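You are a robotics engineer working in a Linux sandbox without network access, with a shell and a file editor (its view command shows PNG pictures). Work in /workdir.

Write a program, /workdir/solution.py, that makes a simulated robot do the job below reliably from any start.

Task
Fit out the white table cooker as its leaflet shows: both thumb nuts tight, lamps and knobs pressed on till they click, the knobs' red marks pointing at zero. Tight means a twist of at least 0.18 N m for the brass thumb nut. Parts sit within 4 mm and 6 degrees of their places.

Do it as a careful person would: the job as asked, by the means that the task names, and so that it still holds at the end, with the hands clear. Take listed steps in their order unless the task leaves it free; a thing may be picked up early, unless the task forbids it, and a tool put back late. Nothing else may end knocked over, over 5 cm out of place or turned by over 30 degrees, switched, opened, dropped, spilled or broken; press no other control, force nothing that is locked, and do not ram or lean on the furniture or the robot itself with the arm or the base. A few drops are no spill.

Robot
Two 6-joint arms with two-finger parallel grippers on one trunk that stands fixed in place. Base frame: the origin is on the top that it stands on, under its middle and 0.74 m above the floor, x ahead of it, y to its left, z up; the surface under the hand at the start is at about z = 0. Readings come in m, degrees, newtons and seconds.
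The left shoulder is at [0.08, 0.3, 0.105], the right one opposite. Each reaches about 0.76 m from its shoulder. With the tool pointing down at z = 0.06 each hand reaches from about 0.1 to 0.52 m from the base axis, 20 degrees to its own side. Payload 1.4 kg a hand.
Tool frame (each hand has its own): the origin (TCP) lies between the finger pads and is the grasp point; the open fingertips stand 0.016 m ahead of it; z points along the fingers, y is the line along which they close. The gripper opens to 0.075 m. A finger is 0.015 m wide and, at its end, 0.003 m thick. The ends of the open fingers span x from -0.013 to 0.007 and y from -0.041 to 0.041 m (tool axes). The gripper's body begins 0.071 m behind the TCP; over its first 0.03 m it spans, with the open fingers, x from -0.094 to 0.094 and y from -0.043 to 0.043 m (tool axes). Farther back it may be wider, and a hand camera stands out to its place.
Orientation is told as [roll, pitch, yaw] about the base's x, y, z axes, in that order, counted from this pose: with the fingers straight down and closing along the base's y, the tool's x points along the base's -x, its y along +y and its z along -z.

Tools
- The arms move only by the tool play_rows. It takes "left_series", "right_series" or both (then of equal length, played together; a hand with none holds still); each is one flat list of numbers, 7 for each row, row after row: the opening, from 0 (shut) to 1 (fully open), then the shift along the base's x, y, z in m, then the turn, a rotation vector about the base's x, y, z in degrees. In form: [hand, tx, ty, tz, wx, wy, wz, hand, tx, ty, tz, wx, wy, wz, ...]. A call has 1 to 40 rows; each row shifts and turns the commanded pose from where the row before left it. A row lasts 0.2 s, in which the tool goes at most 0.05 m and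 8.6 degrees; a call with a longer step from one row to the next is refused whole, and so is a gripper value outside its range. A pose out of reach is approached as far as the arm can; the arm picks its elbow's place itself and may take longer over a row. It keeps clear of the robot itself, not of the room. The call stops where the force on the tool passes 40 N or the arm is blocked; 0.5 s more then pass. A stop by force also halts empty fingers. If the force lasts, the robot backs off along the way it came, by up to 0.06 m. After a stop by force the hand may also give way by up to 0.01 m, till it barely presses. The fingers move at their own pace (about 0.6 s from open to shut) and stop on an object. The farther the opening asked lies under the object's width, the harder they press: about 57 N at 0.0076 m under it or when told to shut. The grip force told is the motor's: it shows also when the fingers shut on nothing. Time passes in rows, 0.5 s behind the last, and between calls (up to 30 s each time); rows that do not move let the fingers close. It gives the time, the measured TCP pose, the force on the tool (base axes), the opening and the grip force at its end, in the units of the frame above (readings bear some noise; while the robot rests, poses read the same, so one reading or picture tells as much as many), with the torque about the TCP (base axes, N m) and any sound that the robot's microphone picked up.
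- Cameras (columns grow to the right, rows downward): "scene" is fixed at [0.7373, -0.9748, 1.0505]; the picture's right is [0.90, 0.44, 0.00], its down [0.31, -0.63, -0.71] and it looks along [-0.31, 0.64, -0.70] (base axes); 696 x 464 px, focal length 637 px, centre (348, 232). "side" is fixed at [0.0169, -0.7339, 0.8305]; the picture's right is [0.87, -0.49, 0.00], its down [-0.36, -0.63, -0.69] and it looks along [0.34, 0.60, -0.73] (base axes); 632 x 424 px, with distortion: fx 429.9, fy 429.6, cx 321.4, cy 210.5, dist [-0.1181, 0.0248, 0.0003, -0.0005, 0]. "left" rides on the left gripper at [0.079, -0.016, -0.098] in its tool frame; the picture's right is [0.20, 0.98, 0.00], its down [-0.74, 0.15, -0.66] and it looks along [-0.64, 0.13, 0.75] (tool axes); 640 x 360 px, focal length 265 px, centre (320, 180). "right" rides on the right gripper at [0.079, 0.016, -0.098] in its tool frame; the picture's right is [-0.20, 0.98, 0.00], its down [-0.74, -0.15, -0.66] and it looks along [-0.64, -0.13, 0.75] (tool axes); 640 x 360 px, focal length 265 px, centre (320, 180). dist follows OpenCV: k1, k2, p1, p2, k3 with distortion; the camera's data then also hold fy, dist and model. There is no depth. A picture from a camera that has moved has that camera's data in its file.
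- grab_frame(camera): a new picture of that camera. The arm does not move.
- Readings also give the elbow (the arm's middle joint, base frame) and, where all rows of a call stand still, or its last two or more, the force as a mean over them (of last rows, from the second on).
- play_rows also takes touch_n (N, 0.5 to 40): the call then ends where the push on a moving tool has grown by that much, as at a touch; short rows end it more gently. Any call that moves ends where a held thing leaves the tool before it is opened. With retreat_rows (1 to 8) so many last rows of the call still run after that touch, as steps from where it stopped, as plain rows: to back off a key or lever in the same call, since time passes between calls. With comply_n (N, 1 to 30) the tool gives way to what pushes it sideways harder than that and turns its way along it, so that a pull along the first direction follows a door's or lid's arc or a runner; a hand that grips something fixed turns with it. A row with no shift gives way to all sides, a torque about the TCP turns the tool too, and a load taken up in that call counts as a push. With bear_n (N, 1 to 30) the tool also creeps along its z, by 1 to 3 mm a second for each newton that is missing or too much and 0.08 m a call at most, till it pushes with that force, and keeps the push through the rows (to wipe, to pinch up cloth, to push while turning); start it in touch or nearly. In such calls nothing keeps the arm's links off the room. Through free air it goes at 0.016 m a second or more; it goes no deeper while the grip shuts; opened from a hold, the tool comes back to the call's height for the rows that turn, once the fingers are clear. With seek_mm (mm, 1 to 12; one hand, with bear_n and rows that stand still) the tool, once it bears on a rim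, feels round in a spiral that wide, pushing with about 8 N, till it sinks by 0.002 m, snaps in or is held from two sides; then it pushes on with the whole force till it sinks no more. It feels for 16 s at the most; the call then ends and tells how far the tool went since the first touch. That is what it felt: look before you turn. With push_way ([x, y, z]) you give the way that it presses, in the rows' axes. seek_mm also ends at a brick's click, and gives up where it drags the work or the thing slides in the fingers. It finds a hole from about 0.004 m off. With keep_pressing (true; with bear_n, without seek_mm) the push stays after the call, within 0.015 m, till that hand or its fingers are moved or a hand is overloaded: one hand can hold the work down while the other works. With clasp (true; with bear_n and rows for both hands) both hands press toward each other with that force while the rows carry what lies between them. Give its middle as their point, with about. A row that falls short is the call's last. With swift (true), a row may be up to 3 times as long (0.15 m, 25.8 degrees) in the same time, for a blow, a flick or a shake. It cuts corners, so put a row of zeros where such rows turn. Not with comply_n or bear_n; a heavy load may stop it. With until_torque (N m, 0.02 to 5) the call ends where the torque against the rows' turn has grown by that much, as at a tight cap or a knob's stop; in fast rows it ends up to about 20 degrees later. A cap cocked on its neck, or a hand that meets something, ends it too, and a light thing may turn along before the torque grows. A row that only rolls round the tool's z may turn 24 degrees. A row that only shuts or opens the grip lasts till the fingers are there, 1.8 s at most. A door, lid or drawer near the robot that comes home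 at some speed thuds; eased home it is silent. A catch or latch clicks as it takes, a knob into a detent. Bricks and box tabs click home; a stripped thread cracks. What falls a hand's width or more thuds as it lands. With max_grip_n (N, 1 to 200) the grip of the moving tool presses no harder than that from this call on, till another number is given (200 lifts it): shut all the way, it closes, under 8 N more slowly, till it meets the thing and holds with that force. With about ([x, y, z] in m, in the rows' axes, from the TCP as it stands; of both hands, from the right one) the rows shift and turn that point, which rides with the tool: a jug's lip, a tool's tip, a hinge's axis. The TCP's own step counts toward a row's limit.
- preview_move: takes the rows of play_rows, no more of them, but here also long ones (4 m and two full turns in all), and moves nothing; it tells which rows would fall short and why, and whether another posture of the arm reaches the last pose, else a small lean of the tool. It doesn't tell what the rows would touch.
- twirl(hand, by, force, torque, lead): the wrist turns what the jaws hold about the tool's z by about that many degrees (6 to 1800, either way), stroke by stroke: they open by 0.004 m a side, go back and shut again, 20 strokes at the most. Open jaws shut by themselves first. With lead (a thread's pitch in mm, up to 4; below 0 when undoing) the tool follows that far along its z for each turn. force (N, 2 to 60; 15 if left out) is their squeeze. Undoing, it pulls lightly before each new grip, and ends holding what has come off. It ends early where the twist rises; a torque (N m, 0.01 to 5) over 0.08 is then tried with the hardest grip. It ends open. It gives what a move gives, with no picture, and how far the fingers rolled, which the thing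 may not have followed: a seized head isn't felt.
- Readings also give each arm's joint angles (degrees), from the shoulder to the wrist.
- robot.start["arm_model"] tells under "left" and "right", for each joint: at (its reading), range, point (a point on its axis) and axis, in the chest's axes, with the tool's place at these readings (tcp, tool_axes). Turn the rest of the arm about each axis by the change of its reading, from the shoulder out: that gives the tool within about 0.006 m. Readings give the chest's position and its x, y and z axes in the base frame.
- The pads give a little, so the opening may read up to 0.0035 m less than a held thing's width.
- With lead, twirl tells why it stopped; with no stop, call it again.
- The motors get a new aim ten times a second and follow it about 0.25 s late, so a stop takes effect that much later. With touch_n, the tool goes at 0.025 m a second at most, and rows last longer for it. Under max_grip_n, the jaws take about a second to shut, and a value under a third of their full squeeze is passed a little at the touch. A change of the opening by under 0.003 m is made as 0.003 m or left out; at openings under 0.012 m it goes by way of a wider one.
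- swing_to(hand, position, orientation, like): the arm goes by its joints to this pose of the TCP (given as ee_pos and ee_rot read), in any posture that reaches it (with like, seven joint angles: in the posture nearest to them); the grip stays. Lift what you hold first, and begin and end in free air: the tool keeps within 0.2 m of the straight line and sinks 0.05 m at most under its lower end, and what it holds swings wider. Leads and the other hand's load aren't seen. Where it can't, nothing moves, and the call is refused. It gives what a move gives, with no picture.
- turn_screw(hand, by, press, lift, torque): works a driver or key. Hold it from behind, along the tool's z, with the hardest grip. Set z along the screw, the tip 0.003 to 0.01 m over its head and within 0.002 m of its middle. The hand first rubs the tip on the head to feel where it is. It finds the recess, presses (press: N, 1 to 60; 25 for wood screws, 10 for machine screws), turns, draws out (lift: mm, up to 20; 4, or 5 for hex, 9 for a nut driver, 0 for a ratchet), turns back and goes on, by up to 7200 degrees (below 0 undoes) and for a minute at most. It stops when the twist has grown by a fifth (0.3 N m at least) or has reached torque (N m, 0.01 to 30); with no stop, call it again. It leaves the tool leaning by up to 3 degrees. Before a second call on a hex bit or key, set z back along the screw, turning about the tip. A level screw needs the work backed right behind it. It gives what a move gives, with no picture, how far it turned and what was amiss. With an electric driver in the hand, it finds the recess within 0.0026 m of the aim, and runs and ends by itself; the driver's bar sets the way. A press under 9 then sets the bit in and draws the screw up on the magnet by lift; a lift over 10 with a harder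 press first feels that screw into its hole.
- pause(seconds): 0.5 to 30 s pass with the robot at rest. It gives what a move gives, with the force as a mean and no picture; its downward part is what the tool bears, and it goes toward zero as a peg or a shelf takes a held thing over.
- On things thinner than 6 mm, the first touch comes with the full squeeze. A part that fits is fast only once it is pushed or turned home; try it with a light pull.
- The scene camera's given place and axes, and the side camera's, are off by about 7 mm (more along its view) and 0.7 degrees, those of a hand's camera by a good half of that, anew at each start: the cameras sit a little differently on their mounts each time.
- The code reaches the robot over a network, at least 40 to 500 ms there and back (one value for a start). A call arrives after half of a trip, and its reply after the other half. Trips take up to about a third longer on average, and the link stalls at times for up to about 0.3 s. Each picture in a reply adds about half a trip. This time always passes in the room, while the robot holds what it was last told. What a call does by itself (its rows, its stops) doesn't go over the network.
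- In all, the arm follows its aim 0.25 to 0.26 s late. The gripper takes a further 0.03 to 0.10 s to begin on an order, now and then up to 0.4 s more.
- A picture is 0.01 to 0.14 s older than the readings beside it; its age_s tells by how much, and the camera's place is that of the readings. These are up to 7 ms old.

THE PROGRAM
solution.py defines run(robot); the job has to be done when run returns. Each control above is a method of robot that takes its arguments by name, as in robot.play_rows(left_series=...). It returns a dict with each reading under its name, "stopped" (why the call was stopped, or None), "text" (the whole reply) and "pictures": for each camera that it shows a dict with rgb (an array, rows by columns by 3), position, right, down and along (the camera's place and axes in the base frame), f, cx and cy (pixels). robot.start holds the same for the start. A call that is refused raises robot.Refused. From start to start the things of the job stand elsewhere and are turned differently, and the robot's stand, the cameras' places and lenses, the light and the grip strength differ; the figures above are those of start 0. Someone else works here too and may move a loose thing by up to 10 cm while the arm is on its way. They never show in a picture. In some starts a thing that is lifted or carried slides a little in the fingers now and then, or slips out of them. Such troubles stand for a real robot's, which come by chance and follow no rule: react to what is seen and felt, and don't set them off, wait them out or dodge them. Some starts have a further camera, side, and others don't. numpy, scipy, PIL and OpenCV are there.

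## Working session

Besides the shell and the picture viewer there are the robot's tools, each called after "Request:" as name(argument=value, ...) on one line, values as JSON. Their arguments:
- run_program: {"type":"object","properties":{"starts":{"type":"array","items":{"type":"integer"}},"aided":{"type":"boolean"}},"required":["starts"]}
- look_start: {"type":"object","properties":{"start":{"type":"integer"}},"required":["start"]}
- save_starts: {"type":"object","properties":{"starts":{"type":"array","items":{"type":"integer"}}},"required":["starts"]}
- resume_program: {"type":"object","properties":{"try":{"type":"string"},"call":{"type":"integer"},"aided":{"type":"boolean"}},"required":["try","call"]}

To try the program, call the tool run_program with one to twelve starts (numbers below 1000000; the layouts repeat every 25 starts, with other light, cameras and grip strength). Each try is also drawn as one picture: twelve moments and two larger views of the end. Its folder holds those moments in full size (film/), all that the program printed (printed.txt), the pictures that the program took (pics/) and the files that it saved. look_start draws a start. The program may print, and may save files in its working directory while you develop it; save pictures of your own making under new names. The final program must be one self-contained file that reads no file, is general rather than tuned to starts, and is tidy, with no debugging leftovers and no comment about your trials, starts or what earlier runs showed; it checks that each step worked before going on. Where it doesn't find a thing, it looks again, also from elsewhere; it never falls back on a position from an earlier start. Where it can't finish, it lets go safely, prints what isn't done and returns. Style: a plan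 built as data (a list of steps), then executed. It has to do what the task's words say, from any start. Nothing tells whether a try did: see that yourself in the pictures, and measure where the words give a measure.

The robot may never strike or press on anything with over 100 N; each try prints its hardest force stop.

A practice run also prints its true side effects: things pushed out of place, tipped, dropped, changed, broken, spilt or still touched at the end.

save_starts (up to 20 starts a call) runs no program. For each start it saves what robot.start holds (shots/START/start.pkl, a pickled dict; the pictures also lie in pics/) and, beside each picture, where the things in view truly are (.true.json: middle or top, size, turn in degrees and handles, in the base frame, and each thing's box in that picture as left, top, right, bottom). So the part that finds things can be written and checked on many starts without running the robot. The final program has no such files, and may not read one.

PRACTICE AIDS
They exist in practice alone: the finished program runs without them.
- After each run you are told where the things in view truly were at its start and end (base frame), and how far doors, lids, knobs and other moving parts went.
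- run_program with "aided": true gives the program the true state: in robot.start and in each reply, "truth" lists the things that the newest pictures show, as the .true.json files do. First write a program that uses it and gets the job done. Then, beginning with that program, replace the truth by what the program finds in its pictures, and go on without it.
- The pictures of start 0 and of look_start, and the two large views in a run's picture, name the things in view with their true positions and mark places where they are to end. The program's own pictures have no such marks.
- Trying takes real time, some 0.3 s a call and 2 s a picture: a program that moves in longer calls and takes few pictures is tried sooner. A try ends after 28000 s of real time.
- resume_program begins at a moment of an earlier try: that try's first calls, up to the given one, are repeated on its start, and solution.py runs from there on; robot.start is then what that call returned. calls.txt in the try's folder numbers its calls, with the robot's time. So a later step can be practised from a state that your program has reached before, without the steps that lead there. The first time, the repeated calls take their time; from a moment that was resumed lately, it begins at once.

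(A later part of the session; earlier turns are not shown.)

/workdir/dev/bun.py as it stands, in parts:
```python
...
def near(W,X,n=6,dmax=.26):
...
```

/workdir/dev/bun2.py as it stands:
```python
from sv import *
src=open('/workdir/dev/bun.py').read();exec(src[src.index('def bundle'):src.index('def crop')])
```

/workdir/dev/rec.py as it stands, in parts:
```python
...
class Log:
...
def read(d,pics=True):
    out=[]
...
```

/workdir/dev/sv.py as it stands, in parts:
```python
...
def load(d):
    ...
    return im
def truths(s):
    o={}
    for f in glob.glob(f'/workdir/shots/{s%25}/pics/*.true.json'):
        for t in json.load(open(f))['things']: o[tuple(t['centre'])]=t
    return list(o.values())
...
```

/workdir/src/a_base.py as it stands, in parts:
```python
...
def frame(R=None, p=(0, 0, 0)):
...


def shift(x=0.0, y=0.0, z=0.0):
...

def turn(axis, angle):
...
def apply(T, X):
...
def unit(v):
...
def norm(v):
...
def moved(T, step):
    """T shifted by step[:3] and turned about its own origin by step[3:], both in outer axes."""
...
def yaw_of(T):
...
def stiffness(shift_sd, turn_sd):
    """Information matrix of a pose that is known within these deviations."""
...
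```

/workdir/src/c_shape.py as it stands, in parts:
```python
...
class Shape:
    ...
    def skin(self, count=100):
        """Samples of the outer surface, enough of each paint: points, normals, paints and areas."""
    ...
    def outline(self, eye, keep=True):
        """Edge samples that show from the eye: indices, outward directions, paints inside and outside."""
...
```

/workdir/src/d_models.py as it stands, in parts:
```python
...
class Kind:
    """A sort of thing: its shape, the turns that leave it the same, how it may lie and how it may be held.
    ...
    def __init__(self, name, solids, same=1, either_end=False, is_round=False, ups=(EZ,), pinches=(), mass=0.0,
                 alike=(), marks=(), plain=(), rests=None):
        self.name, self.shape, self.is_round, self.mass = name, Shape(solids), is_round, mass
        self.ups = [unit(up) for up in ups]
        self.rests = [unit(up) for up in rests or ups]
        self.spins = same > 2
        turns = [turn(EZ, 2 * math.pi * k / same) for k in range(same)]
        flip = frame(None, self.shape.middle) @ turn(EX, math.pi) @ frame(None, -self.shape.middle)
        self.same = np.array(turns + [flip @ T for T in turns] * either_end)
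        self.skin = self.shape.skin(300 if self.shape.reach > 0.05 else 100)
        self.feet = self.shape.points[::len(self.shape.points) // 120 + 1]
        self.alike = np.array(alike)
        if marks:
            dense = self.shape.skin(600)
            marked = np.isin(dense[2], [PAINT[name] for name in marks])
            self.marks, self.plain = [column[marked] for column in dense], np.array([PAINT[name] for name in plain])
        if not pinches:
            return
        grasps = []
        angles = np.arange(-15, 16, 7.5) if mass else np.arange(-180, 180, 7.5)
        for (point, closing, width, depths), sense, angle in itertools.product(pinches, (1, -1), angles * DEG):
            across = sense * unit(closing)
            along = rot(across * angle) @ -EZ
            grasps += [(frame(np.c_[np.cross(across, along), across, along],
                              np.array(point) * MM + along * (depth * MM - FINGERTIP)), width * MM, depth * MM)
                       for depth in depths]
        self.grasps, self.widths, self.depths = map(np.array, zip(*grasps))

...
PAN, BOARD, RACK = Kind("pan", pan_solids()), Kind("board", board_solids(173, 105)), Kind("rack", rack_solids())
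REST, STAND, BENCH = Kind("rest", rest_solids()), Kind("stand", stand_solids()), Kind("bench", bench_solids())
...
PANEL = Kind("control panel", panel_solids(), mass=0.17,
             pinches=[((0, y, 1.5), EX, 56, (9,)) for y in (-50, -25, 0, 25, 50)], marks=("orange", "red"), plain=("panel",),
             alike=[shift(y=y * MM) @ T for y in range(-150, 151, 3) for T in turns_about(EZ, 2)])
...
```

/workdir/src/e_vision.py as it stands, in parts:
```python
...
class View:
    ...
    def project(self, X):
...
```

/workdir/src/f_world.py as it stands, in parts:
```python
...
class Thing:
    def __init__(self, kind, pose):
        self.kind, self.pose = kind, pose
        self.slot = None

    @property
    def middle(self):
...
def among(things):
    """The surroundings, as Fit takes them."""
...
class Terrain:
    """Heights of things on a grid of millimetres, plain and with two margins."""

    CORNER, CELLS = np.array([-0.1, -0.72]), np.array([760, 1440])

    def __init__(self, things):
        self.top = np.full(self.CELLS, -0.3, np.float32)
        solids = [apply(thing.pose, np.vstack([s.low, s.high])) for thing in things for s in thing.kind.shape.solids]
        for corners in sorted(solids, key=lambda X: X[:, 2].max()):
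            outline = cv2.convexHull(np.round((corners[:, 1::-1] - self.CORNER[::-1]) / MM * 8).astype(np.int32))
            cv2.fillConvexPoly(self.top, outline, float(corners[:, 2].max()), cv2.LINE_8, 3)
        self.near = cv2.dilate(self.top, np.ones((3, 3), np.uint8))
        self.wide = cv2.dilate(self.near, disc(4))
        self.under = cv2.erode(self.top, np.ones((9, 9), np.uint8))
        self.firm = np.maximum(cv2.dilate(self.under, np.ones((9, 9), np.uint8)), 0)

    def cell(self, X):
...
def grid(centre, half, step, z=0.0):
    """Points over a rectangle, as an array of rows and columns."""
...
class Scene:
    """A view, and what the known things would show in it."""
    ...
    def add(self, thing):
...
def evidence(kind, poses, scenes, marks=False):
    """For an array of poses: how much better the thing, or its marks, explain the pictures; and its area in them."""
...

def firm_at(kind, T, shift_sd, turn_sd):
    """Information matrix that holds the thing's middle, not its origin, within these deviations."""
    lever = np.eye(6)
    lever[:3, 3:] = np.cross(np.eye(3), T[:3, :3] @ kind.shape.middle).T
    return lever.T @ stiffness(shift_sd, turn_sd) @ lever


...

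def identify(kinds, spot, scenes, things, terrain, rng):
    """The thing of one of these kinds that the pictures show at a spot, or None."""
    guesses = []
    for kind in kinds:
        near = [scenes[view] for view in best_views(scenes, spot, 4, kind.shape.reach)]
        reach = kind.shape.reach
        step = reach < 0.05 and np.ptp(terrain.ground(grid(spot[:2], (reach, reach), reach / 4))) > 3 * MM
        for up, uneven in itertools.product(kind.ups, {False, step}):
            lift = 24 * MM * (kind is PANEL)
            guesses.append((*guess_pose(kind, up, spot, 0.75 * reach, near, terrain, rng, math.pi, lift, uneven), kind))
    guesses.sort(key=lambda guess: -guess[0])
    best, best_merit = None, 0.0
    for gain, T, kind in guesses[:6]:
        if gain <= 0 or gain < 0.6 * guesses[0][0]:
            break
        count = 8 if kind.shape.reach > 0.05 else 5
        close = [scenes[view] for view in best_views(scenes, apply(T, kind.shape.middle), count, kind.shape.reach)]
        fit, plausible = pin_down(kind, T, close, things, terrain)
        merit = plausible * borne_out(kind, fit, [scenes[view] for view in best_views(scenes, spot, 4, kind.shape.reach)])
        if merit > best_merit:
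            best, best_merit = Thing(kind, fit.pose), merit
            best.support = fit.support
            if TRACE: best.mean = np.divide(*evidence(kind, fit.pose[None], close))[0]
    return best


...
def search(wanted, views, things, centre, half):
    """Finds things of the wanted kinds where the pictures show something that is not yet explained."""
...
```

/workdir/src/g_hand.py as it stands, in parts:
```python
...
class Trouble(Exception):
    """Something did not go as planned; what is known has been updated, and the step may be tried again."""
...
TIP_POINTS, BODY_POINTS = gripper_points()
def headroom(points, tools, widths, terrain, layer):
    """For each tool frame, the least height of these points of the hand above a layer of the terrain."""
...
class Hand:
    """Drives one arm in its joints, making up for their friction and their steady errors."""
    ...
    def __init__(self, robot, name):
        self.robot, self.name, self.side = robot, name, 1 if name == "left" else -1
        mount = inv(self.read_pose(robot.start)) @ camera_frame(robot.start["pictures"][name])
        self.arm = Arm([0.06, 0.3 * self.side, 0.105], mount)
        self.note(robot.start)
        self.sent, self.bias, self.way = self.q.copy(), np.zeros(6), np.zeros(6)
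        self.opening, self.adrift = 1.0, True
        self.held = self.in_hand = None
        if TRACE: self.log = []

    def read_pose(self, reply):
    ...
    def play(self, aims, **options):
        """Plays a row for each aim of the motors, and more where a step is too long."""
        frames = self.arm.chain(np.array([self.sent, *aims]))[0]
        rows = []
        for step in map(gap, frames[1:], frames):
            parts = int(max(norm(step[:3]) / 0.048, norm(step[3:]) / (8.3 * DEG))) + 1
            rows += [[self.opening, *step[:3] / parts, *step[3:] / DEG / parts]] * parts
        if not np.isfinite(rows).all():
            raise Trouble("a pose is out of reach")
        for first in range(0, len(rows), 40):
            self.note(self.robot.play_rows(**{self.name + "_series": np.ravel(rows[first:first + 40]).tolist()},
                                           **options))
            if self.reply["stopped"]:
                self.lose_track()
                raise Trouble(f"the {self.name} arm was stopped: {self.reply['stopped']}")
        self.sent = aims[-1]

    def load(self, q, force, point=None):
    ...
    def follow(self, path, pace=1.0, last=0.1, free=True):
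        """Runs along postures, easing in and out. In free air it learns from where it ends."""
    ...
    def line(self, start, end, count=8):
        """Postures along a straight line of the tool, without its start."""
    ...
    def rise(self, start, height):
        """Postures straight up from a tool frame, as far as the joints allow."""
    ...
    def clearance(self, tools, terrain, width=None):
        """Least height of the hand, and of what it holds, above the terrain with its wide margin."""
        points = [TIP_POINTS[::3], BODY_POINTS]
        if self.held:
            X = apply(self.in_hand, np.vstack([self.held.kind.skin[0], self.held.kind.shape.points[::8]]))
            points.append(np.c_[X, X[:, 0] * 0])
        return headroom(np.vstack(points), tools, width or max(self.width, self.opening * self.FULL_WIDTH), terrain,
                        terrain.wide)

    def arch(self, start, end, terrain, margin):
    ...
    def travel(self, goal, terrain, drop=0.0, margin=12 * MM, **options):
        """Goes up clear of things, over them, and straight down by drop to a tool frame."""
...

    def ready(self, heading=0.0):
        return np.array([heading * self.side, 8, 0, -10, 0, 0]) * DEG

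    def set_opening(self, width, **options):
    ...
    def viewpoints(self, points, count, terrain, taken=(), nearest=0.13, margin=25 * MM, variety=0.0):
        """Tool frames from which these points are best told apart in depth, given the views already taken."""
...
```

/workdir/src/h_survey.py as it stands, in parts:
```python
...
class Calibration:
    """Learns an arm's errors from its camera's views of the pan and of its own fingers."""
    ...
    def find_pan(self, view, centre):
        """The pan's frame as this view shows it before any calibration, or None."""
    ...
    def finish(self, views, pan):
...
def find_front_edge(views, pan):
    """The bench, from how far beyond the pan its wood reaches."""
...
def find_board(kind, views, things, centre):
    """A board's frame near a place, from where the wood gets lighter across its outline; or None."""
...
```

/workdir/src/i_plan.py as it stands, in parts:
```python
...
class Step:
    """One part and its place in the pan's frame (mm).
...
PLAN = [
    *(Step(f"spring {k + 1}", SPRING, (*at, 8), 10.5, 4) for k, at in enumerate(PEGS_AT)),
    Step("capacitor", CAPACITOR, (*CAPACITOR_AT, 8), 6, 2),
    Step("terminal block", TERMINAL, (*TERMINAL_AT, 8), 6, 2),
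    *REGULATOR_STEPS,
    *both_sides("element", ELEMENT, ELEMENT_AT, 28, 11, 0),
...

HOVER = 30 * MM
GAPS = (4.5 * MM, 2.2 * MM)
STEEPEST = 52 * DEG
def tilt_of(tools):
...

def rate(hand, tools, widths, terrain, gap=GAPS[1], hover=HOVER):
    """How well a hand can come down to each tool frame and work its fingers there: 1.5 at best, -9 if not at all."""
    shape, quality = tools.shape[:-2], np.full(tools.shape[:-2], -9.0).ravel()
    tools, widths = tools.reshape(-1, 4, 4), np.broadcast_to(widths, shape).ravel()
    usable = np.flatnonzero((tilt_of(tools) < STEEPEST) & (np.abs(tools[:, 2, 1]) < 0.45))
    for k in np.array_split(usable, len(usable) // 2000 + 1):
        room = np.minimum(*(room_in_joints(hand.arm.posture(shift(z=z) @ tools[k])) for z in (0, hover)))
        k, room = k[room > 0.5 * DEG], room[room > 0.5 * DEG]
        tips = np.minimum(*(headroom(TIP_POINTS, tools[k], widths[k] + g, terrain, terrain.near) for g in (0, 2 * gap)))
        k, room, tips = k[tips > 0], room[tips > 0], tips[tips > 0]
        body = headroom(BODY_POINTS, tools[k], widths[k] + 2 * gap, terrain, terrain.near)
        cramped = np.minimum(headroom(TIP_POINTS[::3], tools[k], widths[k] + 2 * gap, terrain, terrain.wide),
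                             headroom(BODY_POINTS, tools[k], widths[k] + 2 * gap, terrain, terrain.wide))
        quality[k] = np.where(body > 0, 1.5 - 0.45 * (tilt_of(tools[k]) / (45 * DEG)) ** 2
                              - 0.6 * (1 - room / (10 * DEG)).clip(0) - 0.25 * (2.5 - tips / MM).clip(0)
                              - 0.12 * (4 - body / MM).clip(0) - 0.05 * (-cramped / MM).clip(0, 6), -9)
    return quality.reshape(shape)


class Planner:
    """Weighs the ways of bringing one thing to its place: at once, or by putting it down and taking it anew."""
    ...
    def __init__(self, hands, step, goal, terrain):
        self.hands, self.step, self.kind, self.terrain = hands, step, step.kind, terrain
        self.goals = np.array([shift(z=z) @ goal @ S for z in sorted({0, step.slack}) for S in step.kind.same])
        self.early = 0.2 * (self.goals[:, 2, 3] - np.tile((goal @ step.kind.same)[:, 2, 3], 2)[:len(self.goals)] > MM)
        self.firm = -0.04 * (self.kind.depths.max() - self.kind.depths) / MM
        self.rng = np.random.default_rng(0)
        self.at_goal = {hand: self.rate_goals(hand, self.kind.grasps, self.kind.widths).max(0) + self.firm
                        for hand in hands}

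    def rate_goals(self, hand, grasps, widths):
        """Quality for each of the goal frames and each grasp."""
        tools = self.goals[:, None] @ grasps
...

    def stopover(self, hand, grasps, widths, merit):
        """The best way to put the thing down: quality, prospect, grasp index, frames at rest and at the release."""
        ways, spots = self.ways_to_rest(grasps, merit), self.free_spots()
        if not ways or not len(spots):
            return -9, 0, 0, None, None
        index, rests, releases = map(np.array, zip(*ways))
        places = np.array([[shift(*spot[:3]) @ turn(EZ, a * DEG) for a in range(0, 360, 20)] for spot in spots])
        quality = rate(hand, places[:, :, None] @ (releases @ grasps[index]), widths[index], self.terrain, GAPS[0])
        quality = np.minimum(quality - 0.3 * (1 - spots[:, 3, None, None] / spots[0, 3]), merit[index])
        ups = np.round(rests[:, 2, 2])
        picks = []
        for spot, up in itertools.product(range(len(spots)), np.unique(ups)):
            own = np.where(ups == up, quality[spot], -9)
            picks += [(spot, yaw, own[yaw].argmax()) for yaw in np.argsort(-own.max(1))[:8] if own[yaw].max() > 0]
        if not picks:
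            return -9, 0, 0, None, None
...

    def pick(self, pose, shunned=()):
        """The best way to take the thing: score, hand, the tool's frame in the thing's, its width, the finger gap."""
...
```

```bash
cd /workdir; cp -r src /tmp/src_backup_1; python3 - <<'E'
import re
def sub(f,a,b,n=1):
    s=open(f).read(); assert a in s,(f,a); open(f,'w').write(s.replace(a,b,n))
sub('src/f_world.py','''        self.slot = None
''','''        self.slot, self.sure, self.failed_grasps = None, False, []
''')
sub('src/f_world.py','''        self.under = cv2.erode''','''        self.cruise = np.maximum(self.wide, 40 * MM)
        self.under = cv2.erode''')
sub('src/f_world.py','plain and with two margins."""','plain and with margins."""')
sub('src/f_world.py','''def firm_at(kind, T, shift_sd, turn_sd):
    """Information matrix that holds the thing's middle, not its origin, within these deviations."""
    lever = np.eye(6)
    lever[:3, 3:] = np.cross(np.eye(3), T[:3, :3] @ kind.shape.middle).T
    return lever.T @ stiffness(shift_sd, turn_sd) @ lever
''','''def firm_in(anchor, T, shift_sd, turn_sd):
    """Information matrix that holds T within these deviations, as measured at and along another frame."""
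    lever = np.eye(6)
    lever[:3, 3:] = np.cross(np.eye(3), anchor[:3, 3] - T[:3, 3]).T
    lever = np.kron(np.eye(2), anchor[:3, :3].T) @ lever
    return lever.T @ stiffness(shift_sd, turn_sd) @ lever


def firm_at(kind, T, shift_sd, turn_sd):
    return firm_in(shift(*apply(T, kind.shape.middle)), T, shift_sd, turn_sd)
''')
sub('src/f_world.py','''def identify(kinds''','''def track(kind, T, firmness, scene, things):
    """Follows a thing in one picture from where it is believed to be; None if it is not there."""
    rng = np.random.default_rng(0)
    root = np.linalg.cholesky(np.linalg.inv(firmness))
    tries = rng.normal(0, 1.5, (300, 6))
    for round_ in range(4):
        steps = tries @ root.T
        poses = np.tile(T, (len(tries), 1, 1))
        poses[:, :3, :3] = Rotation.from_rotvec(steps[:, 3:]).as_matrix() @ T[:3, :3]
        poses[:, :3, 3] += steps[:, :3]
        order = np.argsort(np.sum(tries ** 2, 1) / 2 - evidence(kind, poses, [scene])[0] / (4 * MM) ** 2)[:6]
        tries = np.vstack([tries[order], np.resize(tries[order], (90, 6)) + rng.normal(0, 0.6 ** (round_ + 1), (90, 6))])
    reaches = (8, 5, 3, 2) if kind.shape.reach > 0.05 else (4, 3, 2)
    fits = [Fit(kind.shape, start, [scene.view], firmness, reaches, among(things), T) for start in (T, poses[order[0]])]
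    fit = max(fits, key=lambda fit: fit.support)
    gain, area = (value[0] for value in evidence(kind, fit.pose[None], [scene]))
    if TRACE: trace("track", kind.name, "sup %.2f/%.2f n %.0f mean %.1f" % (fits[0].support, fits[1].support, fit.count, gain / (area + 1e-9)), "moved", mmdeg(gap(fit.pose, T)), show(scene.view, [Thing(kind, fit.pose)]))
    return fit if fit.support > 0.25 and gain > 0.2 * area else None


def identify(kinds''')
sub('src/g_hand.py','''        """Least height of the hand, and of what it holds, above the terrain with its wide margin."""
        points = [TIP_POINTS[::3], BODY_POINTS]
        if self.held:
            X = apply(self.in_hand, np.vstack([self.held.kind.skin[0], self.held.kind.shape.points[::8]]))
            points.append(np.c_[X, X[:, 0] * 0])
        return headroom(np.vstack(points), tools, width or max(self.width, self.opening * self.FULL_WIDTH), terrain,
                        terrain.wide)
''','''        """Least height of the hand, and of what it holds, above the terrain with its margins."""
        width = width or max(self.width, self.opening * self.FULL_WIDTH)
        room = headroom(np.vstack([TIP_POINTS[::3], BODY_POINTS]), tools, width, terrain, terrain.cruise)
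        if not self.held:
            return room
        X = apply(self.in_hand, np.vstack([self.held.kind.skin[0], self.held.kind.shape.points[::8]]))
        return np.minimum(room, headroom(np.c_[X, X[:, 0] * 0], tools, width, terrain, terrain.wide))
''')
sub('src/g_hand.py','''        self.held = self.in_hand = None
''','''        self.held = self.in_hand = None
        self.parked = False
''')
sub('src/g_hand.py','''        self.sent = aims[-1]
''','''        self.sent, self.parked = aims[-1], False
''')
sub('src/g_hand.py','''    def ready(self, heading=0.0):''','''    def move(self, goal, **options):
        self.follow(self.line(self.tool, goal), **options)

    def lift(self, height):
        """Goes straight up, out of touch with things."""
        path = self.rise(self.tool, height)
        if len(path):
            self.follow(path, last=0.25, free=False)

    def park(self, terrain):
        if not self.parked:
            self.travel(self.arm.tool(self.ready(20)), terrain, last=0.3)
            self.parked = True

    def ready(self, heading=0.0):''')
sub('src/i_plan.py','''    usable = np.flatnonzero((tilt_of(tools) < STEEPEST) & (np.abs(tools[:, 2, 1]) < 0.45))''',
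'''    usable = np.flatnonzero((tilt_of(tools) < STEEPEST) & (np.abs(tools[:, 2, 1]) < 0.45)
                            & (hand.side * tools[:, 1, 3] > -0.27))''')
s=open('src/j_job.py').read()
print(s[:200])
E
cat > src/j_job.py <<'E'


# ------------------------------------------------------------------------------------------------
# Keeping track of the things
# ------------------------------------------------------------------------------------------------

class Bench:
    """The hands, what they know of the things on the bench, and their ways of looking."""

    def __init__(self, robot):
        self.hands = [Hand(robot, name) for name in HANDS[::-1]]
        self.things, self.pan = [], None

    def others(self, thing):
        return [other for other in self.things if other is not thing]

    def loose(self):
        return [thing for thing in self.things if thing.kind in PARTS and not thing.slot]

    def missing(self):
        kinds = list(PARTS)
        for thing in self.things + [hand.held for hand in self.hands if hand.held]:
            if thing.kind in kinds:
                kinds.remove(thing.kind)
        return kinds

    def make_way(self, hand):
        """Parks the other hand, and gives the terrain."""
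        terrain = Terrain(self.things)
        for other in self.hands:
            if other is not hand:
                other.park(terrain)
        return terrain

    def survey(self):
        """Finds the pan, calibrates both arms on it, and finds the bench, the boards and the parts."""
        unknown = Terrain([Thing(BENCH, shift(0.65, z=0.06)), Thing(STAND, np.eye(4))])
        for hand in self.hands:
            hand.park(unknown)
        views = {hand: self.calibrate(hand, unknown) for hand in self.hands}
        everything = sum(views.values(), [])
        pan = self.pan.pose
        self.things += [Thing(BENCH, find_front_edge(everything, pan)), Thing(STAND, self.hands[0].arm.base)]
        for hand, kind in zip(self.hands, (RACK, BOARD)):
            pose = find_board(kind, views[hand][-7:], self.things, apply(pan, [-0.03, 0.335 * hand.side, 0]))
            if pose is not None:
                self.things.append(Thing(kind, pose))
        self.things += search(PARTS, everything, self.things, pan[:2, 3] - (0.03, 0), (0.23, 0.56))
        self.things += [Thing(REST, shift(*thing.pose[:2, 3]) @ turn(EZ, yaw_of(thing.pose)))
                        for thing in self.things if thing.kind is PANEL]
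        if TRACE: self.views = everything; trace("missing", [k.name for k in self.missing()])

    def calibrate(self, hand, terrain):
        calibration, views = Calibration(hand.arm), []
        for x, y in ((0.33, 0.03), (0.33, 0.12), (0.25, 0.0), (0.42, 0.05), (0.33, -0.08)):
            centre = np.array([x, y * hand.side, 0])
            area = grid(centre, (0.14, 0.16), 0.04, 0.07).reshape(-1, 3)
            hand.travel(hand.viewpoints(area, 1, terrain, nearest=0.17, margin=0.05)[0], terrain, margin=0.04)
            views.append(hand.view())
            seen = calibration.find_pan(views[-1], centre)
            if seen is not None:
                break
        else:
            raise Trouble("the cooker's pan is not to be found")
        if self.pan is None:
            self.pan = Thing(PAN, shift(*seen[:2, 3]) @ turn(EZ, yaw_of(seen)))
            self.things.append(self.pan)
        pan = self.pan.pose
        calibration.add(views[-1], pan, seen)
        bare = Terrain([Thing(BENCH, shift(0.65)), Thing(STAND, np.eye(4)), self.pan])
        bare.cruise = terrain.cruise
        areas = ((-0.04, 0.05), (0.2, 0.14), 7, 1.2), ((0, 0.36), (0.19, 0.15), 7, 0.0)
        for (x, y), half, count, variety in areas:
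            area = grid(pan[:2, 3] + (x, y * hand.side), half, 0.03, 0.02).reshape(-1, 3)
            for k, tool in enumerate(hand.viewpoints(area, count, bare, views, 0.15, 0.03, variety)):
                hand.opening = (0.25, 0.6, 1.0)[k % 3] if y < 0.2 else 0.0
                hand.travel(tool, terrain, margin=0.025)
                views.append(hand.view())
                calibration.add(views[-1], pan)
        calibration.finish(views, pan)
        hand.park(terrain)
        return views

    def look(self, points, count, nearest=0.11, margin=12 * MM, taken=()):
        """Pictures of some points from several sides, taken by the nearer hand."""
        hand = self.hands[int(points[:, 1].mean() > self.pan.pose[1, 3])]
        terrain, views = self.make_way(hand), []
        for tool in hand.viewpoints(points, count, terrain, taken, nearest, margin):
            hand.travel(tool, terrain, margin=margin, last=0.25)
            views.append(hand.view())
        return views

    def inspect(self, thing):
        """Looks closely at how a loose thing lies; forgets it if it is not there."""
        kind, others = thing.kind, self.others(thing)
        points = apply(thing.pose, kind.feet[::12])
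        points[:, 2] = points[:, 2].max() + MM
        scenes = {view: Scene(view, others) for view in self.look(points, 3, max(0.11, kind.shape.reach))}
        found = identify([kind], thing.middle, scenes, others, Terrain(others), np.random.default_rng(0), thing.pose)
        if TRACE: trace("inspect", kind.name, found and (round(found.support, 2), mmdeg(gap(found.pose, thing.pose)), found.pose[2, :3]), [show(v, [found or thing]) for v in scenes])
        if not found:
            self.lost(thing)
        thing.pose, thing.sure = found.pose, True

    def lost(self, thing):
        """Forgets a thing and looks for it round where it was."""
        self.things = self.others(thing)
        self.rescan(thing.middle[:2], (0.13, 0.13))
        raise Trouble(f"the {thing.kind.name} was not where it had been")

    def rescan(self, centre, half, count=6):
        """Looks over an area anew: checks the loose things known there and searches it for the missing ones."""
        terrain = Terrain(self.things)
        points = grid(centre, half, 0.025).reshape(-1, 3)
        points[:, 2] = terrain.near[terrain.cell(points)] + 8 * MM
        points = points[(points[:, 2] > 0) & (points[:, 2] < 0.08) & (points[:, 0] > 0.1)]
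        if not len(points):
            return
        views = self.look(points, count, 0.14, 25 * MM)
        scenes = [Scene(view, [thing for thing in self.things if thing not in self.loose()]) for view in views]
        for thing in self.loose():
            gain, area = evidence(thing.kind, thing.pose[None], scenes)
            if area[0] > thing.kind.shape.reach ** 2 and gain[0] < 0.3 * area[0]:
                self.things.remove(thing)
        self.things += search(self.missing(), views, self.things, centre, half)
        if TRACE: trace("rescan", centre, "missing", [k.name for k in self.missing()], [show(v, self.loose(), False) for v in views])

    def find(self, kind):
        """The loose things of a kind, after searching the whole bench if none is known."""
        for x, y in itertools.product((0.07, -0.13), (-0.36, 0.36, -0.12, 0.12)):
            if any(thing.kind is kind for thing in self.loose()):
                break
            self.rescan(self.pan.pose[:2, 3] + (x, y), (0.13, 0.17))
        things = [thing for thing in self.loose() if thing.kind is kind]
        if not things:
            raise Trouble(f"no {kind.name} is to be found")
        return things

    def sight_pan(self, view, held=()):
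        """The move from where the cooker is believed to stand to where this view shows it."""
        pan = self.pan.pose
        firmness = firm_in(view.frame, pan, 1.2 * MM, 0.3 * DEG)
        around = among(self.others(self.pan) + list(held))
        fit = Fit(PAN.shape, pan, [view], firmness, (5, 3, 2, 2), around)
        if TRACE: trace("pan sup %.2f n %.0f" % (fit.support, fit.count), mmdeg(gap(fit.pose @ inv(pan) @ view.tool, view.tool)))
        return fit.pose @ inv(pan)
E
cat > src/k_job.py <<'E'


# ------------------------------------------------------------------------------------------------
# The job
# ------------------------------------------------------------------------------------------------

class Job(Bench):
    ROUNDS = 12

    def carry_out(self, step):
        """Brings a part to its place, by way of the bench if need be. Tells whether that worked."""
        for _ in range(self.ROUNDS):
            try:
                hand = next((hand for hand in self.hands if hand.held), None) or self.fetch(step)
                planner = Planner(self.hands, step, self.goal(step), Terrain(self.things))
                quality = planner.rate_goals(hand, inv(hand.in_hand)[None], hand.width)[:, 0]
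                if TRACE: trace("goal quality", quality.max().round(2))
                if quality.max() > planner.enough:
                    self.fit(hand, step, inv(self.goal(step)) @ planner.goals[quality.argmax()])
                    return True
                self.put_down(hand, planner)
            except Trouble as trouble:
                print(f"{step.name}: {trouble}")
                self.recover()
        return False

    def host(self, step):
        return next((thing for thing in self.things if step.host and thing.slot is step.host), None)

    def goal(self, step):
        """A part's place, shifted along with the part that it goes on."""
        goal = self.pan.pose @ step.place
        if step.host:
            goal[:2, 3] = (self.host(step).pose @ inv(step.host.place) @ step.place)[:2, 3]
        return goal

    def recover(self):
        for hand in self.hands:
            if hand.held and hand.width < 4 * MM:
                thing, hand.held = hand.held, None
                print(f"the {thing.kind.name} has slipped out of the {hand.name} hand")
                self.rescan(hand.tool[:2, 3], (0.13, 0.13))

    def fetch(self, step):
        """Takes up a part for a step, and gives the hand that holds it."""
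        goal = self.goal(step)
        thing = min(self.find(step.kind), key=lambda thing: norm(thing.middle - goal[:3, 3])
                    + (abs(thing.pose[2, 2]) < 0.99) + len(thing.failed_grasps))
        if not thing.sure and abs(thing.pose[2, 2]) < 0.999:
            self.inspect(thing)
        others = self.others(thing)
        planner = Planner(self.hands, step, goal, Terrain(others))
        score, hand, grasp, width, play = planner.pick(thing.pose, thing.failed_grasps)
        if score < -2:
            thing.sure = False
            raise Trouble(f"there is no room to take the {thing.kind.name}")
        terrain = self.make_way(hand)
        hand.opening = min((width + 2 * play) / hand.FULL_WIDTH, 1.0)
        hand.travel(backed(thing.pose @ grasp, HOVER), terrain, 15 * MM)
        firmness = firm_at(thing.kind, thing.pose, [3 * MM, 3 * MM, 0.3 * MM], [0.3 * DEG, 0.3 * DEG, 6 * DEG])
        fit = track(thing.kind, thing.pose, firmness, Scene(hand.view(), others), others)
        if not fit:
            self.inspect(thing)
            raise Trouble(f"the {thing.kind.name} lay otherwise than it had seemed")
        thing.pose = fit.pose
        self.grip(hand, thing, grasp, width)
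        return hand

    def grip(self, hand, thing, grasp, width):
        """Comes down round a thing, shuts the fingers and lifts it."""
        tool = thing.pose @ grasp
        thing.failed_grasps.append(tool)
        for attempt in range(3):
            hand.follow(np.vstack([hand.line(hand.tool, backed(tool, 22 * MM), 2), hand.line(backed(tool, 22 * MM), tool)]))
            off = gap(inv(tool) @ hand.tool, np.eye(4))
            if TRACE: trace("grip off", mmdeg(off))
            if np.all(np.abs(off[:3]) < np.array([2, 2.5, 2]) * MM):
                break
            hand.move(backed(hand.tool, HOVER), free=False)
        else:
            thing.sure = False
            raise Trouble(f"the fingers do not get down round the {thing.kind.name}")
        hand.set_opening(0, max_grip_n=thing.kind.squeeze)
        if TRACE: trace("width %.1f of %.1f force %.0f" % (hand.width / MM, width / MM, hand.reply[hand.name + "_grip_force"]), mmdeg(gap(inv(tool) @ hand.tool, np.eye(4))))
        if not -5 * MM < hand.width - width < 3 * MM:
            self.let_go(hand, width)
            thing.sure = False
            raise Trouble(f"the fingers did not shut on the {thing.kind.name} as they should")
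        off = gap(inv(tool) @ hand.tool, np.eye(4))
        hand.held, hand.in_hand = thing, inv(grasp @ moved(np.eye(4), off * [1, 0, 1, 0, 1, thing.kind.is_round]))
        self.things.remove(thing)
        hand.lift(HOVER)
        self.see_held(hand, hand.view())
        thing.failed_grasps.pop()

    def see_held(self, hand, view):
        """Learns from a picture how the hand holds its part."""
        kind, scene = hand.held.kind, Scene(view, self.things)
        pose = view.tool @ hand.in_hand
        for looseness in (1, 3):
            firmness = firm_in(view.tool, pose, np.array([1.5 * looseness, 0.4, looseness]) * MM,
                               np.array([1.5, 4, 5 if kind.is_round else 1.5]) * looseness * DEG)
            fit = track(kind, pose, firmness, scene, self.things)
            if fit:
                if TRACE: trace("in hand", mmdeg(gap(inv(view.tool) @ fit.pose, hand.in_hand)))
                hand.in_hand = inv(view.tool) @ fit.pose
                return

    def let_go(self, hand, width):
        """Opens the fingers just enough and draws them away."""
        if hand.held:
            hand.held.pose = hand.tool @ hand.in_hand
            self.things.append(hand.held)
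        hand.set_opening(width + 7 * MM)
        hand.held = None
        hand.move(backed(hand.tool, HOVER), last=0.25, free=False)

    def put_down(self, hand, planner):
        """Puts the part down where it can be taken in a better way."""
        thing, grasp = hand.held, inv(hand.in_hand)
        quality, prospect, _, rest, release = planner.stopover(hand, grasp[None], np.array([hand.width]), np.ones(1))
        if TRACE: trace("stopover", quality, prospect, rest is not None and rest[:3, 3])
        if rest is None:
            raise Trouble(f"there is no room to put the {thing.kind.name} down")
        hand.travel(shift(z=15 * MM) @ release @ grasp, self.make_way(hand), 15 * MM)
        hand.move(shift(z=-2.5 * MM) @ release @ grasp, free=False)
        self.let_go(hand, hand.width)
        thing.pose = rest
        self.inspect(thing)

    def aim(self, hand, step, variant):
        """Takes a picture of the held part over its place, and gives the frame that the part is to reach."""
        view = hand.view()
        seen = self.sight_pan(view, [Thing(hand.held.kind, view.tool @ hand.in_hand)])
        self.see_held(hand, view)
        return seen @ self.goal(step) @ variant

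    def fit(self, hand, step, variant):
        """Sets the held part into its place."""
        thing = hand.held
        goal = self.goal(step) @ variant
        above = step.engage - variant[2, 3] % (10 * MM) * 0 + 14 * MM
        hand.travel(shift(z=above) @ goal @ inv(hand.in_hand), self.make_way(hand), 15 * MM)
        goal = self.aim(hand, step, variant)
        for attempt in range(6):
            tool = goal @ inv(hand.in_hand)
            hand.move(shift(z=above + 8 * MM) @ tool, free=False, last=0.3)
            hand.move(shift(z=step.engage + 3 * MM) @ tool)
            if TRACE: trace("dry", mmdeg(gap(hand.tool @ hand.in_hand, goal)))
            goal = self.aim(hand, step, variant)
            tool = goal @ inv(hand.in_hand)
            hand.move(shift(z=above + 4 * MM) @ tool, free=False, last=0.3)
            hand.move(shift(z=-1.5 * MM) @ tool, free=False)
            off = gap(hand.tool @ hand.in_hand, goal)
            if TRACE: trace("stab", attempt, mmdeg(off), hand.reply[hand.name + "_contact_force"])
            goal = self.aim(hand, step, variant)
            off = gap(hand.tool @ hand.in_hand, goal)
            if TRACE: trace("seen", mmdeg(off))
            if off[2] < 0.5 * step.engage:
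                break
            hand.lift(10 * MM)
        else:
            raise Trouble(f"the {thing.kind.name} does not go into its place")
        self.let_go(hand, hand.width)
        self.check(hand, thing, step, variant)

    def check(self, hand, thing, step, variant):
        """Sees whether a part that was let go sits in its place."""
        view, others = hand.view(), self.others(thing)
        seen = self.sight_pan(view)
        goal = self.goal(step) @ variant
        goal = shift(z=(self.goal(step)[:3, 3] + thing.kind.shape.middle - apply(goal, thing.kind.shape.middle))[2]) @ goal
        firmness = firm_at(thing.kind, seen @ goal, [3 * MM, 3 * MM, 0.2 * MM], [0.3 * DEG, 0.3 * DEG, 4 * DEG])
        fit = track(thing.kind, seen @ goal, firmness, Scene(view, others), others)
        if TRACE: trace("CHECK", step.name, fit and mmdeg(gap(inv(seen) @ fit.pose, goal)))
        if not fit or norm(gap(fit.pose, seen @ goal)[:2]) > 3 * MM:
            thing.sure = False
            raise Trouble(f"the {thing.kind.name} does not sit in its place")
        thing.pose, thing.slot = inv(seen) @ fit.pose, step
E
python3 - <<'E'
def sub(f,a,b,n=1):
    s=open(f).read(); assert a in s,(f,a); open(f,'w').write(s.replace(a,b,n))
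sub('src/i_plan.py','''HOVER = 30 * MM
''','''PARTS = [step.kind for step in PLAN]

HOVER = 30 * MM
''')
sub('src/i_plan.py','''def rate(hand''','''def backed(tool, distance):
    """The tool frame drawn back as nearly straight up as the plane of its pads allows."""
    return shift(*distance * unit(EZ - tool[:3, 1] * tool[2, 1])) @ tool


def rate(hand''')
sub('src/i_plan.py','''                        for hand in hands}

''','''                        for hand in hands}
        self.enough = min(0.2, max(quality.max() for quality in self.at_goal.values()) - 0.5)

''')
sub('src/d_models.py','''        self.spins = same > 2
''','''        self.spins, self.squeeze = same > 2, 200 if mass else 30
''')
sub('src/f_world.py','''def identify(kinds, spot, scenes, things, terrain, rng):''','''def identify(kinds, spot, scenes, things, terrain, rng, believed=None):''')
sub('src/f_world.py','''    best, best_merit = None, 0.0
''','''    if believed is not None:
        guesses.insert(0, (max(guesses[0][0], 1e-9), believed, kinds[0]))
    best, best_merit = None, 0.0
''')
E
cat > dev/lib.py <<'E'
# loads the src modules into one namespace
import sys,glob,pickle,json,time,os; sys.path.insert(0,'/workdir/dev')
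from mont import mont
for _f in sorted(glob.glob('/workdir/src/[a-z]_*.py')): exec(compile(open(_f).read(),_f,'exec'))
np.set_printoptions(precision=3,suppress=True,linewidth=170)
def bgr(i): return np.ascontiguousarray(i[...,::-1])
KINDS={k.name:k for k in [PAN,BOARD,RACK,REST,STAND,BENCH,*PARTS]}
def _kind(n): return KINDS[n]
def _step(n): return next(s for s in PLAN if s.name==n)
Kind.__reduce__=lambda s:(_kind,(s.name,))
Step.__reduce__=lambda s:(_step,(s.name,))
Hand.__getstate__=lambda s:{k:v for k,v in s.__dict__.items() if k not in('robot',)}
DEV=type('D',(),dict(out=None,n=0,robot=None))
def mmdeg(s): return '['+' '.join('%.1f'%v for v in np.asarray(s)[:3]/MM)+' | '+' '.join('%.1f'%v for v in np.asarray(s)[3:]/DEG)+']'
def trace(*a):
    print('%4d'%(DEV.robot.n if DEV.robot else 0),*a,file=DEV.out or sys.stdout,flush=True)
def draw(view,things,s=1,col=(0,255,0)):
    im=bgr((view.image*view.arm.white).clip(0,255).astype(np.uint8))
    if s!=1: im=cv2.resize(im,None,fx=s,fy=s,interpolation=cv2.INTER_CUBIC)
    for th in things:
        sh,T=th.kind.shape,th.pose
        k=sh.outline(apply(inv(T),view.eye))[0];X=apply(T,sh.points[k]);X=X[(X-view.eye)@view.frame[:3,2]>.02]
        for u in (view.project(X)+.5)*s-.5:
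            if 0<=u[0]<im.shape[1]-1 and 0<=u[1]<im.shape[0]-1: im[int(u[1]+.5),int(u[0]+.5)]=col
    return im
def crop(w,things,X,half=.03,size=300):
    u=w.project(np.array(X));s=size/2/(half/max((X-w.eye)@w.frame[:3,2],.02)*w.focal)
    im=cv2.warpAffine(bgr((w.image*w.arm.white).clip(0,255).astype(np.uint8)),np.array([[s,0,size/2-u[0]*s],[0,s,size/2-u[1]*s]]),(size,size),flags=cv2.INTER_CUBIC)
    for th in things:
        sh,T=th.kind.shape,th.pose
        for p in (w.project(apply(T,sh.points[sh.outline(apply(inv(T),w.eye))[0]]))-u)*s+size/2:
            if 0<=p[0]<size-1 and 0<=p[1]<size-1: im[int(p[1]+.5),int(p[0]+.5)]=(0,255,0)
    return im
def show(view,things,close=True):
    if not DEV.out: return ''
    DEV.n+=1;os.makedirs('dbg',exist_ok=True)
    im=crop(view,things,things[0].middle,things[0].kind.shape.reach+.014,280) if close and things[0].kind.shape.reach<.05 else draw(view,things)
    cv2.putText(im,str(DEV.n),(3,14),0,.5,(0,255,255),1);cv2.imwrite('dbg/%d.jpg'%DEV.n,im,[cv2.IMWRITE_JPEG_QUALITY,92]);return '#%d'%DEV.n
E
python3 - <<'E'
s=open('/workdir/dev/sv.py').read()
i=s.index('KINDS=');j=s.index('def truths')
open('/workdir/dev/sv.py','w').write(s[:i]+s[j:])
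E
cat > dev/drive.py <<'E'
# development driver: runs the job with tracing and checkpoints. cfg in dev/cfg.json: {"resume": "runs/x/ck_N.pkl", "until": step index}
from lib import *
import lib,traceback
from rec import Log
def run(robot):
    cfg=json.load(open('/workdir/dev/cfg.json'));lib.TRACE=True;robot=Log(robot);DEV.robot=robot;DEV.out=open('trace.txt','w');t0=time.time()
    def save(i): pickle.dump((job,i,robot.n),open('ck_%02d.pkl'%i,'wb'));trace('=== checkpoint',i,'call',robot.n,'t %.0f real %.0f'%(job.hands[0].reply['t'] if 0 else max(h.reply['t'] for h in job.hands),time.time()-t0))
    try:
        if cfg.get('resume'):
            job,first,robot.n=pickle.load(open('/workdir/'+cfg['resume'],'rb'))
            for h in job.hands: h.robot=robot
        else:
            job=Job(robot);job.survey();first=0
            pickle.dump(([(th.kind.name,th.pose) for th in job.things if th.kind not in PARTS+[REST]],job.views,[]),open('survey.pkl','wb'));del job.views;save(0)
        for i in range(first,cfg.get('until',len(PLAN))):
            trace('=====',i,PLAN[i].name)
            if not job.carry_out(PLAN[i]): print('NOT DONE',PLAN[i].name);break
            save(i+1)
        if cfg.get('extra'): exec(open('/workdir/'+cfg['extra']).read(),{**lib.__dict__,'job':job,'robot':robot})
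        else:
            T=Terrain(job.things)
            for h in job.hands: h.park(T)
    except Exception: traceback.print_exc(file=sys.stdout)
    pickle.dump([h.log for h in job.hands],open('moves.pkl','wb'))
    print('calls',robot.n,'real %.0f cpu %.0f'%(time.time()-t0,time.process_time()))
E
cat > solution.py <<'E'
import sys; sys.path.insert(0,'/workdir/dev')
from drive import run
E
echo '{"until": 13}' > dev/cfg.json; export OMP_NUM_THREADS=1; python3 -c "
import sys; sys.path.insert(0,'dev'); import drive"; sed -i 's/print(f"{step.name}: {trouble}")/print(f"{step.name}: {trouble}")\n                if TRACE: trace("TROUBLE", trouble)/' src/k_job.py; grep -n TROUBLE src/k_job.py
```

```text
# ------------------------------------------------------------------------------------------------
# The job
# ---------------------------------------------------------------------------------------
24:                if TRACE: trace("TROUBLE", trouble)
```

Request:
run_program(starts=[56])

```text
start 56: the program ran to its end; ended at 960 s after 536 calls; force stops 0; side effects: none; picture: runs/012_start56/film.png
truly, at the start (base frame, m): table cooker pan middle [0.326, -0.007, 0.027], turned 90.0 degrees; support spring middle [0.499, -0.394, 0.007], turned 91.0 degrees; support spring middle [0.438, -0.467, 0.007], turned -172.0 degrees; support spring middle [0.356, -0.375, 0.018], turned -102.0 degrees; cooker element middle [0.229, -0.345, 0.023], turned 180.0 degrees; energy regulator middle [0.486, 0.447, 0.028], turned 66.0 degrees; support spring middle [0.471, -0.468, 0.007], turned 174.0 degrees; support spring middle [0.437, -0.382, 0.018], turned -140.0 degrees; support spring middle [0.39, -0.467, 0.007], turned -174.0 degrees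; cooker element middle [0.229, 0.33, 0.023], turned 180.0 degrees; energy regulator middle [0.439, 0.358, 0.032], turned 161.0 degrees; porcelain terminal block middle [0.456, 0.254, 0.018], turned 90.0 degrees; suppressor capacitor middle [0.407, 0.248, 0.019], turned 90.0 degrees; control panel middle [0.131, -0.01, 0.026], turned 90.0 degrees; brass thumb nut middle [0.359, 0.244, 0.015], turned -90.0 degrees; control knob middle [0.381, 0.354, 0.017], turned 90.0 degrees
truly, at the end (base frame, m): table cooker pan middle [0.326, -0.007, 0.027], turned 90.0 degrees; support spring middle [0.363, 0.09, 0.018], turned 130.0 degrees; support spring middle [0.286, -0.15, 0.018], turned -126.0 degrees; support spring middle [0.286, 0.135, 0.018], turned 141.0 degrees; cooker element middle [0.227, -0.345, 0.023], turned -180.0 degrees; energy regulator middle [0.433, 0.091, 0.032], turned 90.0 degrees; support spring middle [0.364, -0.105, 0.018], turned -142.0 degrees; support spring middle [0.286, 0.046, 0.018], turned 75.0 degrees; support spring middle [0.287, -0.06, 0.018], turned 24.0 degrees; cooker element middle [0.229, 0.33, 0.023], turned -180.0 degrees; energy regulator middle [0.432, -0.105, 0.032], turned 90.0 degrees; porcelain terminal block middle [0.214, -0.008, 0.018], turned -90.0 degrees; suppressor capacitor middle [0.393, -0.007, 0.019], turned 91.0 degrees; control panel middle [0.131, -0.01, 0.026], turned 90.0 degrees; brass thumb nut middle [0.359, 0.244, 0.015], turned -90.0 degrees; control knob middle [0.381, 0.354, 0.017], turned 90.0 degrees
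1.5), 'right'), (np.float64(-9.0), 'left')] tilt 0
  plan support spring [(np.float64(-9.0), 'right'), (np.float64(-9.0), 'left'), (np.float64(0.58), 'right')] tilt 23
  plan support spring [(np.float64(1.5), 'right'), (np.float64(-9.0), 'left')] tilt 0
  plan capacitor [(np.float64(-9.0), 'right'), (np.float64(1.49), 'left')] tilt 7
  plan terminal block [(np.float64(-9.0), 'right'), (np.float64(1.5), 'left')] tilt 0
  plan energy regulator [(np.float64(-9.0), 'right'), (np.float64(1.28), 'left')] tilt 30
  plan energy regulator [(np.float64(-9.0), 'right'), (np.float64(1.18), 'left')] tilt 27
left regulator: the fingers do not get down round the energy regulator
  plan energy regulator [(np.float64(-9.0), 'right'), (np.float64(1.03), 'left')] tilt 28
  plan element [(np.float64(1.5), 'right'), (np.float64(-9.0), 'left')] tilt 0
right element: the fingers do not get down round the element
  plan element [(np.float64(-9.0), 'right'), (np.float64(1.5), 'left')] tilt 0
right element: the fingers do not get down round the element
  plan element [(np.float64(1.5), 'right'), (np.float64(-9.0), 'left')] tilt 0
right element: the fingers do not get down round the element
  plan element [(np.float64(-9.0), 'right'), (np.float64(1.49), 'left')] tilt 8
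right element: the fingers do not get down round the element
  plan element [(np.float64(1.5), 'right'), (np.float64(-9.0), 'left')] tilt 0
right element: the fingers do not get down round the element
  plan element [(np.float64(-9.0), 'right'), (np.float64(1.45), 'left')] tilt 15
right element: the fingers do not get down round the element
  plan element [(np.float64(1.5), 'right'), (np.float64(-9.0), 'left')] tilt 0
right element: the fingers do not get down round the element
  plan element [(np.float64(-9.0), 'right'), (np.float64(1.45), 'left')] tilt 15
right element: the fingers do not get down round the element
  plan element [(np.float64(1.5), 'right'), (np.float64(-9.0), 'left')] tilt 0
right element: the fingers do not get down round the element
  plan element [(np.float64(-9.0), 'right'), (np.float64(1.19), 'left')] tilt 8
right element: the fingers do not get down round the element
  plan element [(np.float64(1.5), 'right'), (np.float64(-9.0), 'left')] tilt 0
right element: the fingers do not get down round the element
  plan element [(np.float64(-9.0), 'right'), (np.float64(1.19), 'left')] tilt 8
right element: the fingers do not get down round the element
NOT DONE right element
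calls 536 real 1296 cpu 87
```

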